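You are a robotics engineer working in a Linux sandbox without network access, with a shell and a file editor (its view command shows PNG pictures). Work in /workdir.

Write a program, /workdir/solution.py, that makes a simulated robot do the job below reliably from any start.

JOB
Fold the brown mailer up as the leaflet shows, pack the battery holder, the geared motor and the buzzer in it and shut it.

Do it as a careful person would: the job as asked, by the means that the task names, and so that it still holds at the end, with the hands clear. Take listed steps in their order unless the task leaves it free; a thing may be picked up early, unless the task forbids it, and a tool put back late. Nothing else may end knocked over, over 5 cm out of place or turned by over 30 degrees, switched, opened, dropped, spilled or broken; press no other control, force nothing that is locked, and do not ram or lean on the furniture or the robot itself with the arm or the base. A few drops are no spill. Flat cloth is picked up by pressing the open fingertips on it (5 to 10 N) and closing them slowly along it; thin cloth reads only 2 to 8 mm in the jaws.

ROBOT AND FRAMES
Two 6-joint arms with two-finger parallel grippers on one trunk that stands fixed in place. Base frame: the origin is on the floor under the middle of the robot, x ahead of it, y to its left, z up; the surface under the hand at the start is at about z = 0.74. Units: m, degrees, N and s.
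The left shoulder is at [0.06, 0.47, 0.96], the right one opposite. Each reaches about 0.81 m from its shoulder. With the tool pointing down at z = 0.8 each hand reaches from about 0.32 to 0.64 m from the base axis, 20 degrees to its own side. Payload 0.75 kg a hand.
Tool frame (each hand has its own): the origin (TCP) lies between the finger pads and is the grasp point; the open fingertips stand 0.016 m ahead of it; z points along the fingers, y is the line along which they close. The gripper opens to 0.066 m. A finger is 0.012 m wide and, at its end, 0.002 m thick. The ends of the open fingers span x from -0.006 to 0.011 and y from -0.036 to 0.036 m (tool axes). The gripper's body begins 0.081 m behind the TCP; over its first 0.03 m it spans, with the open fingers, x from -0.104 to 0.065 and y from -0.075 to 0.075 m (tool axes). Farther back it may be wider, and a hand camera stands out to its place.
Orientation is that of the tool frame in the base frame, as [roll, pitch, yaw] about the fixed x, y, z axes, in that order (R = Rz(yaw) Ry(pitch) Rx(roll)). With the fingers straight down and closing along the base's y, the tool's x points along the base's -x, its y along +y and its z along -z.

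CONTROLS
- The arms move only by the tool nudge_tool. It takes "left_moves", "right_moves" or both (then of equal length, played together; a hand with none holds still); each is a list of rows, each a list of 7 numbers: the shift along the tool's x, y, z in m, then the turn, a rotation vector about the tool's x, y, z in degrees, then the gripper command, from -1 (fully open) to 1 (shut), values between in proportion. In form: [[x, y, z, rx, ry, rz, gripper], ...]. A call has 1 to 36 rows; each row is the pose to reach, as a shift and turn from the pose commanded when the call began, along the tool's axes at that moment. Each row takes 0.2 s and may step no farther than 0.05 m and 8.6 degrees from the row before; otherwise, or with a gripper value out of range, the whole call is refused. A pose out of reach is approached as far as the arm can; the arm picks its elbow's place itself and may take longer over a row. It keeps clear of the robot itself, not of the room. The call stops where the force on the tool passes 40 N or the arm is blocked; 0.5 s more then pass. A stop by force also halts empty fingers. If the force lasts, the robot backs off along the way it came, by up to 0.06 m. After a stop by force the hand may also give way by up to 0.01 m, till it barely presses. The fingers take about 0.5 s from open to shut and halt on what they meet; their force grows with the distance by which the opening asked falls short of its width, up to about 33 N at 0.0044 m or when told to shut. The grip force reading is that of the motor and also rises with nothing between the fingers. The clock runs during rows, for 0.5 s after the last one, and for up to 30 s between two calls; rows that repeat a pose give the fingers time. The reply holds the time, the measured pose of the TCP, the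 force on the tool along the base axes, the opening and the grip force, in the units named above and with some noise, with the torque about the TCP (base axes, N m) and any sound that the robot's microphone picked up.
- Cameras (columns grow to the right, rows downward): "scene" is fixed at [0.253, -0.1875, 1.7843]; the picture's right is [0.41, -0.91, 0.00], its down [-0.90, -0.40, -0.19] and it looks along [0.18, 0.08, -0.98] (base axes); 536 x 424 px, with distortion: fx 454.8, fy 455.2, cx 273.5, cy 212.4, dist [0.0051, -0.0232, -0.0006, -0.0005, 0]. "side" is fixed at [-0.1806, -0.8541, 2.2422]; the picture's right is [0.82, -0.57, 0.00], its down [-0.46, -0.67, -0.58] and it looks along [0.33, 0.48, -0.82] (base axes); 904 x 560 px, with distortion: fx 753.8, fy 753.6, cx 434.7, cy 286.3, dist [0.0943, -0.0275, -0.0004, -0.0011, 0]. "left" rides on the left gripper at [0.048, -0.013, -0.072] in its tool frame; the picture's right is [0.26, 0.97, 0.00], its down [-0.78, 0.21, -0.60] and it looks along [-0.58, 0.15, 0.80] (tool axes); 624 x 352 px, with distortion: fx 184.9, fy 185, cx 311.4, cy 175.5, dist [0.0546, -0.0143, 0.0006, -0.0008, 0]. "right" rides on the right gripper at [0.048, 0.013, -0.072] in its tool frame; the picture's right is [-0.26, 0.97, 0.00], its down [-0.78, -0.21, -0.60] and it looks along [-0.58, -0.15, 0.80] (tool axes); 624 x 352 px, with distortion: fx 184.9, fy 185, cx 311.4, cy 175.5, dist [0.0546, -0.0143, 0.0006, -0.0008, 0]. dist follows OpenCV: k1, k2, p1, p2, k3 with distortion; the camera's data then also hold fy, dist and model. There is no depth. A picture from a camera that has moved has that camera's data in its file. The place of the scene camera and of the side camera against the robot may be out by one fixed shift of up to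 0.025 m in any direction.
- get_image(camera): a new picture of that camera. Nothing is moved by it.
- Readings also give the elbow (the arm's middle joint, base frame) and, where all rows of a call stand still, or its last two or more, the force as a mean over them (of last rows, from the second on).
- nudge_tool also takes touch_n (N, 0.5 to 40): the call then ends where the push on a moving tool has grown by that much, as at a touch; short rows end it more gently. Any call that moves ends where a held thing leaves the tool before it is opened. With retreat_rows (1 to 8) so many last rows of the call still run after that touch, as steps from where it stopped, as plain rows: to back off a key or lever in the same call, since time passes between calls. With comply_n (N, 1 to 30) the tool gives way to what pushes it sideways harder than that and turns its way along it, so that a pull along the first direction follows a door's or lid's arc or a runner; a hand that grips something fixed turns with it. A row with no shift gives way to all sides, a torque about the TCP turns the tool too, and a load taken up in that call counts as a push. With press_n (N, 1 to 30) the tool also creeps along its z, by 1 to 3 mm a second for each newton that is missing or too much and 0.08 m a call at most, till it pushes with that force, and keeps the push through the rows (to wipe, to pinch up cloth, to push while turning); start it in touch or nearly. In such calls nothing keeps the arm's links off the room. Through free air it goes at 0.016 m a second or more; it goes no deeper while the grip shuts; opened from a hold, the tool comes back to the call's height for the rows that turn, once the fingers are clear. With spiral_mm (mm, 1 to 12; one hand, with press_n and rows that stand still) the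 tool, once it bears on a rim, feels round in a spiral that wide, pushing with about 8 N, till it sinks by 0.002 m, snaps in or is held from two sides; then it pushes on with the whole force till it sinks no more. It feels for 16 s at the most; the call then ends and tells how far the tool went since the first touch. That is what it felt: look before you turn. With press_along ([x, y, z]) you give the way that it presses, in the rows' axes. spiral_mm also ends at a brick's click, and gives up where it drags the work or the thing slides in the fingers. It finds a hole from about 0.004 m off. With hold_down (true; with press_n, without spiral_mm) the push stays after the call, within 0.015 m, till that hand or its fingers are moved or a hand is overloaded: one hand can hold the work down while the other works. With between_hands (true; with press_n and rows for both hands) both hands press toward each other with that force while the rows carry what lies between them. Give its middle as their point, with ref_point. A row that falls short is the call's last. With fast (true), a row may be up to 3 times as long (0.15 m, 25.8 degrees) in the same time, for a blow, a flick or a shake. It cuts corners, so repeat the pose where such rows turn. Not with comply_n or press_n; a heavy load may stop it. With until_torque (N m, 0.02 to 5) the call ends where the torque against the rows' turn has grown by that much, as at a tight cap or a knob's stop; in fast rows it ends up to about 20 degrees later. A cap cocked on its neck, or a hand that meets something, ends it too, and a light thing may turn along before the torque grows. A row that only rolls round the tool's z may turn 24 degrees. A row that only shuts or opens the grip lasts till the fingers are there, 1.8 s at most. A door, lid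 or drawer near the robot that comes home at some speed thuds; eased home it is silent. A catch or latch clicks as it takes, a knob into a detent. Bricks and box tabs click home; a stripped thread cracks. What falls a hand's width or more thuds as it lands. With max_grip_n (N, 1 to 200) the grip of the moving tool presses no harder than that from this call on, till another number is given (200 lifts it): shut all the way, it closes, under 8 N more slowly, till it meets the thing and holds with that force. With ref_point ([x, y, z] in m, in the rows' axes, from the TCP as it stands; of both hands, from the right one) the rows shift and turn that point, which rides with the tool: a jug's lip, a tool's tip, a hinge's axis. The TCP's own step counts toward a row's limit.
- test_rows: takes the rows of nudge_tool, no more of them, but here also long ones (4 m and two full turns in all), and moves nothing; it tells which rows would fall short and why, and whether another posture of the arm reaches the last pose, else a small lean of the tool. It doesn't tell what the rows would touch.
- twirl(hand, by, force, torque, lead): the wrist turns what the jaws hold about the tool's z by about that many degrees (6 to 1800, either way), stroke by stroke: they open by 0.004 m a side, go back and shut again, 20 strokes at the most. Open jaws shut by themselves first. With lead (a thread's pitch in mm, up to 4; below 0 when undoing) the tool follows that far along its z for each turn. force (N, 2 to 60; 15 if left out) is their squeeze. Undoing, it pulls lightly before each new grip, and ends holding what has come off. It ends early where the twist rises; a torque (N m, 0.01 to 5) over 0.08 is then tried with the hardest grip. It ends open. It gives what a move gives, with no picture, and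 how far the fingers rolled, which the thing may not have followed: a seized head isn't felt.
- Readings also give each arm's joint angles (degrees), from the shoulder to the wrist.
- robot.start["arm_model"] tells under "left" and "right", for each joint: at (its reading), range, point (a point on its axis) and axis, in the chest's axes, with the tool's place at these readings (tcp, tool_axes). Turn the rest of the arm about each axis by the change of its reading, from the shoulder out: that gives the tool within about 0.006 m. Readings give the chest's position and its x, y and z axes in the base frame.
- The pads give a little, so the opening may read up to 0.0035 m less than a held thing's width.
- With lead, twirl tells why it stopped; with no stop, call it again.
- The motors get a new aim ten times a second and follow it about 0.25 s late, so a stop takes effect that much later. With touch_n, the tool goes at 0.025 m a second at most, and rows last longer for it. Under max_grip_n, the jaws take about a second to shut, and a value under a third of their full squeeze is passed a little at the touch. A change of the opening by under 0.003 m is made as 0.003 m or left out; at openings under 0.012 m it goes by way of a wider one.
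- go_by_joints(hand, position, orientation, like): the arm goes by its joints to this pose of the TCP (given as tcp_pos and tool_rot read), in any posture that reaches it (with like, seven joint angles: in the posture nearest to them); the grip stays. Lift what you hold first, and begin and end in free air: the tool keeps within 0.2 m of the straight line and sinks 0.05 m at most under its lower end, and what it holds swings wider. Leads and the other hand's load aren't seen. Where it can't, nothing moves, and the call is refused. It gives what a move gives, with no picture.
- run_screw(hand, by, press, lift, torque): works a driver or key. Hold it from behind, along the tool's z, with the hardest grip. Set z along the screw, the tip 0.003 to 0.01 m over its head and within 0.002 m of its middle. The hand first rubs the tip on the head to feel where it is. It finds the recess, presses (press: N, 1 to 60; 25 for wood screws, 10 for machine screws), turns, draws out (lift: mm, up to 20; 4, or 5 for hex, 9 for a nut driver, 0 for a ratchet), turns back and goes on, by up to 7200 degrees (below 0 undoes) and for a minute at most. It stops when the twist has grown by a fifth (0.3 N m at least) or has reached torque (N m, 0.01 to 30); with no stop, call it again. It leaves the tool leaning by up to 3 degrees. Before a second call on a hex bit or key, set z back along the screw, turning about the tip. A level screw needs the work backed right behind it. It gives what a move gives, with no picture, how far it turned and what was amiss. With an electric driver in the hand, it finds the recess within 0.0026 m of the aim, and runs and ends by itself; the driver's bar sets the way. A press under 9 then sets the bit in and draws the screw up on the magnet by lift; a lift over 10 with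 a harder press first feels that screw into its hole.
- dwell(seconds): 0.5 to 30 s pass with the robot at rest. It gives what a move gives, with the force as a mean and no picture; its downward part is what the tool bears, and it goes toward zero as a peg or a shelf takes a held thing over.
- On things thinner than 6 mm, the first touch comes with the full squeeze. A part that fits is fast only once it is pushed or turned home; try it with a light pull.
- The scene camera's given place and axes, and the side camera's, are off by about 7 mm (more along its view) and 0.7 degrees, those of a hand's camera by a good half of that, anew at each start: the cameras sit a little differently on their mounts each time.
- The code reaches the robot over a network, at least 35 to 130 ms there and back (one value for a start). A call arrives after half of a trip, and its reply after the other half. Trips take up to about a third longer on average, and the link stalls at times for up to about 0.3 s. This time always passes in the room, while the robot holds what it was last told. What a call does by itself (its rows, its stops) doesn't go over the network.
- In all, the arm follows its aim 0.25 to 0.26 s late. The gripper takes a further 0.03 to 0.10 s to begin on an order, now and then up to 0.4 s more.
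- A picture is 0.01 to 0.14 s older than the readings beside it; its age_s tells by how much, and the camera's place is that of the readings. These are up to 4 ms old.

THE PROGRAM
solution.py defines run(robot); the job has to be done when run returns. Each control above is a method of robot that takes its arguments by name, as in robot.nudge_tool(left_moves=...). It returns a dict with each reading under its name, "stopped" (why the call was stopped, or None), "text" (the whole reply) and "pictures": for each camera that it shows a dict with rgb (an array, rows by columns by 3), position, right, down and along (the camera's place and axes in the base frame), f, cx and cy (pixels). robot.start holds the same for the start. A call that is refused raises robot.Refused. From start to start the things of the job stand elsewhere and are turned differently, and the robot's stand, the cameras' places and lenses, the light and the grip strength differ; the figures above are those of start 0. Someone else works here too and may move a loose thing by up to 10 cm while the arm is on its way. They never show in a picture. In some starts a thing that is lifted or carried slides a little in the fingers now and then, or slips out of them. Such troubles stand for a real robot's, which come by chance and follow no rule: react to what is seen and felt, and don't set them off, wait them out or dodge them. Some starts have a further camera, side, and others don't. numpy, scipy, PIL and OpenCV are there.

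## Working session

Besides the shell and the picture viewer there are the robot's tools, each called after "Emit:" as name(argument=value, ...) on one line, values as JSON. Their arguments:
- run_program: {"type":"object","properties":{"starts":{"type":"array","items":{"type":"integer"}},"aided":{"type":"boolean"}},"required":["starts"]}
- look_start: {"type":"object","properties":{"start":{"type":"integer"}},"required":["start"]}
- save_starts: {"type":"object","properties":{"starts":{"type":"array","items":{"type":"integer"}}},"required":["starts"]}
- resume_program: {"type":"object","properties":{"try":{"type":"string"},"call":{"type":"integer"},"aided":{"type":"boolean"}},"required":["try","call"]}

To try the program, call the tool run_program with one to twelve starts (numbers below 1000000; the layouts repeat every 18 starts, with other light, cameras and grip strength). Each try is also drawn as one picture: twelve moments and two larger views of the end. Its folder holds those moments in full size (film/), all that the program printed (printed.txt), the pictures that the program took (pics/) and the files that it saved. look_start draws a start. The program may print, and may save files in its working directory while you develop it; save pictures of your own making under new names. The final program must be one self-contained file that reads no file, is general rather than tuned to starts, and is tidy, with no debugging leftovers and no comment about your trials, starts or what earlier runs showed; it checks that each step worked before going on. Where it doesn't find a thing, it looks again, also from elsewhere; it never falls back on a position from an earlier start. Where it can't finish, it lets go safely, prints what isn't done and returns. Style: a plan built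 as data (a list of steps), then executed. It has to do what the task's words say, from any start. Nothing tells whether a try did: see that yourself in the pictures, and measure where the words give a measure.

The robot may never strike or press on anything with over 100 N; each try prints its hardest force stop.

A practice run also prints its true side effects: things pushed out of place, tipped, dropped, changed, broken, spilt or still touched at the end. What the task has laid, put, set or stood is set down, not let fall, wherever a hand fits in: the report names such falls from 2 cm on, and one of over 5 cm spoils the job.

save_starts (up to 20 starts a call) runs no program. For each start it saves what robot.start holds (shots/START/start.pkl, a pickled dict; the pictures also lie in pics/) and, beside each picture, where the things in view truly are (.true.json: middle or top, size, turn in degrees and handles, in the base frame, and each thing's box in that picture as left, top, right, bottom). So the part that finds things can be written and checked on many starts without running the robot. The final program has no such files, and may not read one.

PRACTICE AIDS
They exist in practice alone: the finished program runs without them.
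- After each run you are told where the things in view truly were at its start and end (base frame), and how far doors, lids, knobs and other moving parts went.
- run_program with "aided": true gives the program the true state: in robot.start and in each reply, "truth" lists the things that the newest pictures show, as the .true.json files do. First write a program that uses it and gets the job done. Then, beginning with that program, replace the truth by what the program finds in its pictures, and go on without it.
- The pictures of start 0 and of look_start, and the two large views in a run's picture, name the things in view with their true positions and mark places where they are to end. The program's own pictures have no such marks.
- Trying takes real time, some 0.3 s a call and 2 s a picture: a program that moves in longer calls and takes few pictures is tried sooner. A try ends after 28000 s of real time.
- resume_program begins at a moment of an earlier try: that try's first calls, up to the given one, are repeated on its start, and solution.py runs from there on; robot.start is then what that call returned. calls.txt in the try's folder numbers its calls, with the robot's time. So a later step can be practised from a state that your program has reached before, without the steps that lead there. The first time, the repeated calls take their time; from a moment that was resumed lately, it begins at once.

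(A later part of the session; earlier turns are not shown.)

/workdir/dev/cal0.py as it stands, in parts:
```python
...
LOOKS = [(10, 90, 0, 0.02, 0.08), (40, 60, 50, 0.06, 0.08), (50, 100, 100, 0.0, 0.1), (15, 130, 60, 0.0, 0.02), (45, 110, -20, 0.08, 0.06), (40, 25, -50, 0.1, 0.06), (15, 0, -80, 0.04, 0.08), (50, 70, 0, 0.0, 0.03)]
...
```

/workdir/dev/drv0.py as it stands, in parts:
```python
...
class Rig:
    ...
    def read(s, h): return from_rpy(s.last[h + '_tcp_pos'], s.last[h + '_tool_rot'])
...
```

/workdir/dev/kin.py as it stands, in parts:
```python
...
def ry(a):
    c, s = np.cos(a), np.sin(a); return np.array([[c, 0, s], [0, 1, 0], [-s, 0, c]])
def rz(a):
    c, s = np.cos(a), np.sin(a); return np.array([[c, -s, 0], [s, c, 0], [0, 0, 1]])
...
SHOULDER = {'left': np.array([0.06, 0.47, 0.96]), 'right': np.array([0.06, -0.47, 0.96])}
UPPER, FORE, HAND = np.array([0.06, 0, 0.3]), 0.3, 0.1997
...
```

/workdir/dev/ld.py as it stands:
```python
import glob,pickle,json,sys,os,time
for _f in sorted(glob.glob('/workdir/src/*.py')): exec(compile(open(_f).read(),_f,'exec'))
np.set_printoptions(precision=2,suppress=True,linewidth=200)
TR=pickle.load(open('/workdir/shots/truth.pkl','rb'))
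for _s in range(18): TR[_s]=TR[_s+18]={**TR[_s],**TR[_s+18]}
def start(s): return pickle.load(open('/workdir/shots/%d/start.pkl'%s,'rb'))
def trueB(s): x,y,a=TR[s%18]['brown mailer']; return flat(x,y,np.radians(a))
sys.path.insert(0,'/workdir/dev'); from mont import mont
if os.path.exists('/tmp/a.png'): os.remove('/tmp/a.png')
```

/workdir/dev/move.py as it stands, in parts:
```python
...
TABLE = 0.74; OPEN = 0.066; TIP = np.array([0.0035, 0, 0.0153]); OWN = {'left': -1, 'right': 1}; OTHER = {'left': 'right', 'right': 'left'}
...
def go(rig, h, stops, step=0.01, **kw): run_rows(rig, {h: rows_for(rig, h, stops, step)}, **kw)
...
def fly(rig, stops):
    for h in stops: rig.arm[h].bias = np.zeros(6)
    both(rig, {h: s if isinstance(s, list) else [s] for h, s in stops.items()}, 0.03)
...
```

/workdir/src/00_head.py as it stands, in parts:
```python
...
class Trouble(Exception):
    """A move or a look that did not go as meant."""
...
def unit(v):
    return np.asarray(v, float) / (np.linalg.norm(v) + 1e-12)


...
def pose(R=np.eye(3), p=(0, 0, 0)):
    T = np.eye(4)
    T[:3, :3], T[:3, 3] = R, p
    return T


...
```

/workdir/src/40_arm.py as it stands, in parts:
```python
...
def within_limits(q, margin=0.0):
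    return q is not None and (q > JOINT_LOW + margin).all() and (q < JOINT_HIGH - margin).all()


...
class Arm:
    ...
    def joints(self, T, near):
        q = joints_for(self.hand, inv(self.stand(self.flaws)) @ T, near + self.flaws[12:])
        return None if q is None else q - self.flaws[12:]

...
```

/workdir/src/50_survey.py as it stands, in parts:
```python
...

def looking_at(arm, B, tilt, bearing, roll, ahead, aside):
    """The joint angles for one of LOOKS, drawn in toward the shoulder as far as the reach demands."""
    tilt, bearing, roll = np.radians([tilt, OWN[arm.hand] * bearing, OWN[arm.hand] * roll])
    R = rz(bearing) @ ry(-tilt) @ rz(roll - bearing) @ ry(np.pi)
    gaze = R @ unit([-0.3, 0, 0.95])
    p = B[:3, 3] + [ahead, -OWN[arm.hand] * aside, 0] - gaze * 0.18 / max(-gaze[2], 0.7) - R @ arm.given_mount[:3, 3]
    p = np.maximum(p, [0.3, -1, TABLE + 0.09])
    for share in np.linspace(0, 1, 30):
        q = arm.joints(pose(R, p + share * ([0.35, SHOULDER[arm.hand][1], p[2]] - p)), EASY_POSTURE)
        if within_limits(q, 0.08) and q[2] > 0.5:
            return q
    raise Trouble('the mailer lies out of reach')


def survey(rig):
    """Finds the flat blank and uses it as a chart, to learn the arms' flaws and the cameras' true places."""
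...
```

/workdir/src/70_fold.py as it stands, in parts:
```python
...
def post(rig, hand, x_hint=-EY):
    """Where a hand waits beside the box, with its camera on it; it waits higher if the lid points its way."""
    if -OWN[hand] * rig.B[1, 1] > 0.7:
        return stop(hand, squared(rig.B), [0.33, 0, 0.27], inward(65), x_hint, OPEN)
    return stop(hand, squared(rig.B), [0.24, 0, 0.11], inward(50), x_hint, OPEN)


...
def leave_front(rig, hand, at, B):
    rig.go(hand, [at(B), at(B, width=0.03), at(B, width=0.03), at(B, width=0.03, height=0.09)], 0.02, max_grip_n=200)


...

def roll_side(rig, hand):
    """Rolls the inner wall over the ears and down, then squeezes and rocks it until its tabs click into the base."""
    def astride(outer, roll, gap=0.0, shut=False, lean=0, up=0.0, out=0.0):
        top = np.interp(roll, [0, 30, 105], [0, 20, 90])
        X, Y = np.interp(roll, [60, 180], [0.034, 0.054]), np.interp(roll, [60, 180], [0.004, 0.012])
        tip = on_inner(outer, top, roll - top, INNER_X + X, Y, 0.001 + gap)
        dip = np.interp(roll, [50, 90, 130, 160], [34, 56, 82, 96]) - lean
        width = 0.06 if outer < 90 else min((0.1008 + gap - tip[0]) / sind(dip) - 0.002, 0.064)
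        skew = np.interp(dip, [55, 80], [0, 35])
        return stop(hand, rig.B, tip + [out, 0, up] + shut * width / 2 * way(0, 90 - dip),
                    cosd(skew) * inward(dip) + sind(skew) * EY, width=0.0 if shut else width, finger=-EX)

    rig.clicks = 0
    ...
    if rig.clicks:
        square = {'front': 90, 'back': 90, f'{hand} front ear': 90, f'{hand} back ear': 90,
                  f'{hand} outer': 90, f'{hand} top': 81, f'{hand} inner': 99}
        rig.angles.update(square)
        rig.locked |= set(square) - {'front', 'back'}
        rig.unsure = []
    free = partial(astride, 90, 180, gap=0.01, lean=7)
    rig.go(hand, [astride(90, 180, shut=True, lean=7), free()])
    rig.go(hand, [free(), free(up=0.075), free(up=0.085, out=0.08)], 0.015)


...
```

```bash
        inboard = max(0, radius(arm.hand, T[:3, 3] - HAND * T[:3, 2]) - 0.5)
        return arm.shifted([0, -1.5 * inboard * OWN[arm.hand], max(0, TABLE + 0.24 - T[2, 3])])

    def outboard(arm):
        return arm.shifted([0, -OWN[arm.hand] * max(0, 0.32 + OWN[arm.hand] * arm.tool()[1, 3]), 0])

    for move, arm in product((loosened, backed_off, lifted, outboard), rig.arms.values()):
        with suppress(Trouble, rig.robot.Refused):
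            rig.go(arm.hand, move(arm), 0.02)
    with suppress(Trouble, rig.robot.Refused):
        stand_aside(rig)


def execute(rig, plan):
    """Runs the steps in order, each until its check holds. Returns those that are not done."""
    for i, step in enumerate(plan):
        for _ in range(TRIES):
            try:
                step.act(rig)
            except (Trouble, rig.robot.Refused) as trouble:
                print(f'{step.what}: {trouble}')
                withdraw(rig)
                if rig.B is not None:
                    with suppress(Trouble, rig.robot.Refused):
                        watch(rig)
            if step.done(rig):
                break
        else:
            return plan[i:]
    return []


def run(robot):
    rig = Rig(robot)
    undone = execute(rig, build_plan())
    withdraw(rig)
    print('Not done: ' + '; '.join(step.what for step in undone) if undone else 'The mailer is packed and shut.')
E
python3 - <<'E'
s=open('/workdir/src/00_head.py').read()
s=s.replace("from functools","from contextlib import suppress\nfrom functools"); open('/workdir/src/00_head.py','w').write(s)
s=open('/workdir/src/20_view.py').read()
s=s.replace("'width spot feature parts')   # spot: where it is gripped, along its length","'width spot top feature parts')   # spot, top: where along it to grip and to press").replace("Thing(0.034, 0.0,","Thing(0.034, 0, 0,").replace("Thing(0.033, 0.0,","Thing(0.033, 0, 0,").replace("Thing(0.023, -0.003, lambda v: ramp(v.yellow, 0.12, 0.22) - 0.4 * ramp(v.light, 0.7, 0.3),","Thing(0.023, -0.004, -0.012, lambda v: ramp(v.yellow, 0.12, 0.22) - 0.4 * ramp(v.light, 0.7, 0.3),")
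open('/workdir/src/20_view.py','w').write(s)
s=open('/workdir/src/40_arm.py').read()
s=s.replace("        self.B, self.angles = None, {} ","        self.sideways = self.bench = None       # the two places at which the box is worked on\n        self.B, self.angles = None, {} ")
open('/workdir/src/40_arm.py','w').write(s)
E
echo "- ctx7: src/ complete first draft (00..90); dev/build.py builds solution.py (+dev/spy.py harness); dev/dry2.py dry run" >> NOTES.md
cat > dev/dry2.py <<'E'
# dry run of src over layouts: reach and clearances.  usage: dry2.py [-q] starts...
import sys; exec(open('/workdir/dev/ld.py').read()); from clear import parts,sdf,cloud
CL=cloud(PANELS); QUIET='-q' in sys.argv
class Fake:
    Refused=KeyError
    def __init__(s,n): s.start=start(n); s.n=0; s.t=0; s.pics=0
    def __getattr__(s,name):
        def f(**kw):
            s.n+=1; s.t+=kw.get('seconds',0)+0.5
            for k in ('left_moves','right_moves'):
                if k in kw:
                    r=np.array([[0]*7]+kw[k]); T=[exp6(np.r_[x[:3],np.radians(x[3:6])]) for x in r]; d=np.array([log6(inv(a)@b) for a,b in zip(T,T[1:])])
                    if np.linalg.norm(d[:,:3],axis=1).max()>0.049 or np.degrees(np.linalg.norm(d[:,3:],axis=1).max())>8.3: print('   ROW TOO LONG',where(),np.degrees(np.linalg.norm(d[:,3:],axis=1).max()))
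            s.t+=0.2*len(kw.get('left_moves',kw.get('right_moves',[])))
            return dict(stopped=None,text='')
        return f
def where():
    import inspect
    return '<'.join('%s:%d'%(f.function,f.lineno) for f in inspect.stack(0) if '/src/' in f.filename and '40_arm' not in f.filename and '90_run' not in f.filename)[:44]
def take(s,r):
    s.clicks+=1
    for a in s.arms.values(): a.q=a.aim.copy(); a.width=max(a.opening,0.03 if 'pack' in where() else 0)
Rig.take=take; Rig.look=lambda s,c:None; _play=Rig.play
def play(rig,paths,**kw):
    near={}; now={h:rig.arms[h].row() for h in HANDS}; paths={h:np.array(p) for h,p in paths.items()}; N=max(map(len,paths.values())); w=where()
    import inspect; flying=any(f.function in('fly','pack','unpin','withdraw','leave_front') for f in inspect.stack(0))
    def note(k,d,lim,f):
        if d<lim and d<near.get(k[:2],(9,))[0]: near[k[:2]]=(d,k[2],f)
    for f in np.linspace(0,1,min(N,4 if QUIET else 10)+1)[1:]:
        H={}
        for h in HANDS:
            row=now[h] if h not in paths else np.array([np.interp(f*len(paths[h]),np.arange(len(paths[h])+1),c) for c in np.r_[[now[h]],paths[h]].T])
            wr=chain(h,row[:6])[3][:3,3]
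            if h in paths: note((h[0],'DECK','wrist'),np.hypot(max(wr[0]-0.176,0),max(abs(wr[2]-0.882)-0.02,0))-0.07,0.005,f)
            H[h]=(rig.arms[h].tool(row[:6]),parts(h,row[6]))
        for h,(T,PP) in H.items():
            for pn,(E,pts) in PP.items():
                W=apply(T,pts)
                if h in paths:
                    if not pn.startswith('tip'): note((h[0],'table',pn),W[:,2].min()-0.74,0.0 if pn[:3]=='fin' else 0.004,f)
                    note((h[0],'deck',pn),np.maximum(W[:,0]-0.176,np.abs(W[:,2]-0.882)-0.02).min(),0.006,f)
                if h=='left' and np.linalg.norm(T[:3,3]-H['right'][0][:3,3])<0.3:
                    Q=apply(inv(H['right'][0]),W)
                    for qn,(E2,_) in H['right'][1].items(): note(('l','HAND',pn+'/'+qn),sdf(E2,Q).min(),0.004,f)
            if not flying or h not in paths or QUIET and 'pack' not in w: continue
            F=frames(rig.angles)
            for name,C in CL.items():
                Q=apply(inv(T)@rig.B@F[name],C)
                for pn,(E,pts) in PP.items(): note((h[0],name,pn),sdf(E,Q).min()-0.0015,0.003 if pn[:3]!='tip' else -0.001,f)
    q5=min(np.degrees(np.abs(p[:,4]).min()) for p in paths.values()); q3=min(np.degrees(p[:,2].min()) for p in paths.values())
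    s=' '.join('%s.%s:%s %.0f@%.1f'%(h,p,n,d*1e3,f) for (h,n),(d,p,f) in near.items())+(' q5=%.0f'%q5 if q5<15 else '')+(' q3=%.0f'%q3 if q3<36 else '')
    if s: print('  ',w,s)
    _play(rig,paths,**kw)
Rig.play=play
def see(rig,hands=HANDS): rig.unsure=[]; rig.robot.pics+=1+len(hands)
def covered(*a): return 1
def find_thing(view,name,window=None):
    if window: return RIG.things[name],1
    x,y,a=TR[S][name]; return flat(x,y,np.radians(a)),1
def survey(rig):
    B=rig.B=trueB(S); rig.angles=dict.fromkeys(CREASES,0.); v=View(rig.robot.start['pictures']['scene']); v.T=register(v,B,(0.02,0.012)).cameras[0]; stand_aside(rig)
    for arm in rig.arms.values():
        q=arm.aim
        for look in LOOKS: rig.swing(arm.hand,looking_at(arm,B,*look))
        rig.swing(arm.hand,q)
    rig.table=np.r_[find_table_edges(v,B),[(-1,0,-apply(B,CORNERS)[:,0].max())]]
_slide=slide
def slide(rig,name,choose): a=rig.things[name][:2,3]; _slide(rig,name,choose); print('   slid',name,a,rig.things[name][:2,3])
xyz=lambda B:'(%.3f %.3f %.0f)'%(*B[:2,3],np.degrees(heading(B)))
for S in map(int,[a for a in sys.argv[1:] if a[0]!='-']):
    print('start',S); RIG=Rig(Fake(S)); u=execute(RIG,build_plan()); withdraw(RIG); print('  =>',xyz(RIG.sideways),xyz(RIG.bench),[x.what for x in u][:1],RIG.robot.n,RIG.robot.pics,round(RIG.robot.t))
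E
time python3 dev/dry2.py 14 2>&1 | tail -60
```

```text
start 14
     q5=1
     q5=0
     q5=1
    l.root+:deck -8@0.6 q5=0
     q5=2
     q5=2
     q5=1
     q5=0
     q5=4
    r.root-:deck -2@0.6 q5=1
     q5=2
     q5=0
   slid buzzer [ 0.49 -0.26] [ 0.51 -0.32]
   leave_front:54<carry_to_bench:158 l.tip-:front -1@0.1
   fold_back:176 r.root+:right wing 1@1.0
   unpin:34<fold_back:181 l.fin-:left outer 1@0.1 l.fin-:left top 1@0.1
   sweep_flap:190<fold_ears:213 r.fin+:right front ear 2@1.0
   unpin:34<fold_ears:214 l.fin-:left outer 1@0.1 l.fin-:left top 1@0.1
   sweep_flap:190<fold_ears:213 l.fin-:left front ear 2@1.0
   unpin:34<fold_ears:214 r.fin+:right outer 1@0.1 r.fin+:right top 1@0.1
   roll_side:277<fold_side:300 l.hump/rail:HAND -1@0.5
   leave_front:54<fold_side:301 l.tip+:front -2@0.1
   roll_side:277<fold_side:300 l.rail/hump:HAND -0@0.5
   leave_front:54<fold_side:301 r.tip+:front -1@0.2
   leave_front:54<fold_wing:97 l.tip-:front -1@0.1
   leave_front:54<fold_wing:97 r.tip-:front -1@0.1
  => (0.350 0.050 -180) (0.370 -0.000 -90) [] 257 101 947
real	0m17.237s
user	0m16.695s
sys	0m0.237s
```

```bash
cd /workdir && cat > dev/ed.py <<'E'
import glob
def sub(old,new,count=1):
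    hits=[f for f in sorted(glob.glob('/workdir/src/*.py')) if old in open(f).read()]
    n=sum(open(f).read().count(old) for f in hits)
    if n!=count: print('!!! %d matches:'%n,old[:70]); return
    for f in hits: s=open(f).read(); open(f,'w').write(s.replace(old,new))
def put(name,new):
    """replace a top-level def/class"""
    import re
    for f in sorted(glob.glob('/workdir/src/*.py')):
        s=open(f).read(); m=re.search(r'^(def|class) %s\b.*?(?=^\S|\Z)'%name,s,re.S|re.M)
        if m: open(f,'w').write(s[:m.start()]+(new.strip('\n')+('\n\n\n' if m.end()<len(s) or not f.endswith('90_run.py') else '\n') if new else '')+s[m.end():]); return
    print('!!! no def',name)
E
python3 - <<'E'
exec(open('/workdir/dev/ed.py').read())
put('looking_at','''
def looking_at(arm, B, tilt, bearing, roll, ahead, aside):
    """The joint angles for one of LOOKS, eased as far as the reach and the wrist demand."""
    tilt, bearing, roll = np.radians([tilt, OWN[arm.hand] * bearing, OWN[arm.hand] * roll])
    spot = B[:3, 3] + [ahead, -OWN[arm.hand] * aside, 0]
    for nearer, share in sorted(product(np.arange(0, 0.8, 0.04), (1, 0.8, 0.6, 0.4)), key=lambda k: k[0] - k[1]):
        R = rz(bearing) @ ry(-tilt * share) @ rz(roll - bearing) @ ry(np.pi)
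        gaze = R @ unit([-0.3, 0, 0.95])
        p = np.maximum(spot - gaze * 0.18 / max(-gaze[2], 0.7) - R @ arm.given_mount[:3, 3], [0.3, -1, TABLE + 0.09])
        p[0] = max(p[0], 0.27 + HAND * R[0, 2])
        q = arm.joints(pose(R, p + nearer * ([0.35, SHOULDER[arm.hand][1], p[2]] - p)), EASY_POSTURE)
        if within_limits(q, 0.08) and q[2] > 0.6 and q[4] > 0.35:
            return q
    raise Trouble('the mailer lies out of reach')
''')
sub('''    rig.go(hand, [free(), free(up=0.075), free(up=0.085, out=0.08)], 0.015)
''','''    return [free(), free(up=0.075), free(up=0.085, out=0.08)]
''')
sub('''    """Rolls the inner wall over the ears and down, then squeezes and rocks it until its tabs click into the base."""''','''    """Rolls the inner wall over the ears and down, then squeezes and rocks it until its tabs click into the base.

    Returns the hand's way out of the box.
    """''')
sub('''    roll_side(rig, hand)
    leave_front(rig, holder, at, rig.bench)
    rig.fly({holder: post(rig, holder, EX)})
''','''    way_out = roll_side(rig, hand)
    leave_front(rig, holder, at, rig.bench)
    rig.fly({holder: post(rig, holder, EX)})
    rig.go(hand, way_out, 0.015)
''')
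E
(python3 dev/dry2.py -q 0 1 2 3 4 5 6 7 8 > /tmp/d1.txt 2>&1 &  python3 dev/dry2.py -q 9 10 11 12 13 14 15 16 17 > /tmp/d2.txt 2>&1; wait); cat /tmp/d1.txt /tmp/d2.txt | cut -c1-150 | uniq | head -120
```

```text
start 0
     q3=35
   slid geared motor [ 0.43 -0.39] [ 0.39 -0.47]
   slid battery holder [0.36 0.28] [0.4  0.35]
  => (0.350 0.050 -180) (0.370 -0.000 -90) [] 262 101 957
start 1
   slid battery holder [0.51 0.19] [0.53 0.29]
   slid geared motor [ 0.27 -0.38] [ 0.34 -0.38]
  => (0.350 0.050 -180) (0.370 -0.000 -90) [] 257 97 941
start 2
   slid battery holder [0.47 0.18] [0.49 0.29]
   slid buzzer [ 0.28 -0.43] [ 0.34 -0.43]
  => (0.350 -0.050 0) (0.370 -0.000 -90) [] 262 101 950
start 3
   slid geared motor [ 0.38 -0.29] [ 0.46 -0.32]
  => (0.350 0.050 -180) (0.370 -0.000 -90) [] 252 97 939
start 4
make room for folding: there is no room beside the mailer
  => (0.405 -0.020 0) (0.395 0.020 -81) ['make room for folding'] 82 0 144
start 5
   slid battery holder [0.27 0.31] [0.33 0.37]
   slid buzzer [ 0.48 -0.23] [ 0.51 -0.3 ]
   slid geared motor [ 0.68 -0.19] [ 0.56 -0.31]
  => (0.350 -0.050 0) (0.370 -0.000 -90) [] 262 97 953
start 6
   slid battery holder [0.53 0.18] [0.53 0.29]
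  => (0.350 0.050 -180) (0.370 -0.000 -90) [] 257 101 955
start 7
   slid battery holder [0.23 0.26] [0.34 0.3 ]
   slid buzzer [ 0.65 -0.17] [ 0.47 -0.3 ]
pack the geared motor: a joint of the right arm would pass its limit
  => (0.350 -0.050 0) (0.370 -0.000 -90) ['pack the geared motor'] 246 82 754
start 8
   slid battery holder [0.46 0.23] [0.49 0.29]
   slid geared motor [ 0.3  -0.43] [ 0.34 -0.43]
  => (0.345 -0.050 0) (0.370 -0.000 -90) [] 261 101 948
start 9
   slid battery holder [0.25 0.39] [0.34 0.39]
   slid buzzer [ 0.26 -0.41] [ 0.34 -0.48]
  => (0.350 -0.050 0) (0.370 -0.000 -90) [] 258 97 951
start 10
   slid geared motor [ 0.37 -0.36] [ 0.43 -0.38]
   slid battery holder [0.5 0.2] [0.52 0.29]
  => (0.340 0.050 -180) (0.370 -0.000 -90) [] 263 101 964
start 11
   slid battery holder [0.27 0.26] [0.33 0.37]
   slid buzzer [ 0.3  -0.39] [ 0.34 -0.39]
  => (0.350 0.050 -180) (0.370 -0.000 -90) [] 258 97 944
start 12
   slid geared motor [ 0.47 -0.29] [ 0.46 -0.32]
   slid buzzer [ 0.39 -0.22] [ 0.37 -0.37]
   slid battery holder [0.3  0.38] [0.34 0.38]
  => (0.350 -0.050 0) (0.370 -0.000 -90) [] 269 101 969
start 13
   slid battery holder [0.51 0.2 ] [0.53 0.29]
  => (0.350 0.050 -180) (0.370 -0.000 -90) [] 257 101 942
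start 14
   slid buzzer [ 0.49 -0.26] [ 0.51 -0.32]
  => (0.350 0.050 -180) (0.370 -0.000 -90) [] 257 101 940
start 15
   slid geared motor [ 0.6  -0.05] [ 0.48 -0.32]
   slid battery holder [0.25 0.41] [0.34 0.41]
   slid buzzer [ 0.61 -0.19] [ 0.56 -0.39]
  => (0.350 -0.050 0) (0.370 -0.000 -90) [] 264 97 972
start 16
   slid buzzer [ 0.42 -0.32] [ 0.48 -0.38]
   slid battery holder [0.43 0.28] [0.44 0.33]
  => (0.350 0.050 -180) (0.370 -0.000 -90) [] 257 97 944
start 17
   slid buzzer [ 0.58 -0.15] [ 0.56 -0.3 ]
pack the geared motor: a joint of the right arm would pass its limit
  => (0.350 -0.050 0) (0.370 -0.000 -90) ['pack the geared motor'] 239 82 740
```

```bash
cd /workdir; ls; ls src dev; wc src/*
```

```text
dev
pics
runs
shots
solution.py
src
start0
dev:
all.py
arm.py
blank.py
cal0.py
cam.py
card.py
clear.py
drv0.py
dry.py
dry2.py
ed.py
end.py
exp1.py
exp10.py
exp11.py
exp12.py
exp13.py
exp14.py
exp15.py
exp16.py
exp17.py
exp18.py
exp19.py
exp2.py
exp20.py
exp21.py
exp22.py
exp23.py
exp24.py
exp25.py
exp26.py
exp27.py
exp28.py
exp29.py
exp3.py
exp30.py
exp31.py
exp32.py
exp4.py
exp5.py
exp6.py
exp7.py
exp8.py
exp9.py
fing.py
fiterr.py
harness.py
kin.py
lay.py
ld.py
lg.py
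mk.sh
mont.py
move.py
ops.py
ops0.py
ortho.py
ov.py
regall.py
side.py
steps.py
stiff.py
track.py
tt.py
util.py
v.py
z.py

src:
00_head.py
10_card.py
20_view.py
30_fit.py
40_arm.py
50_survey.py
60_table.py
70_fold.py
80_pack.py
90_run.py
  109   450  2890 src/00_head.py
   82   487  3679 src/10_card.py
  165  1070  8424 src/20_view.py
  183  1436 10013 src/30_fit.py
  274  1758 13756 src/40_arm.py
  186  1209  9230 src/50_survey.py
  180  1056  8104 src/60_table.py
  309  1742 14119 src/70_fold.py
  159   883  7327 src/80_pack.py
   80   371  3447 src/90_run.py
 1727 10462 80989 total
```

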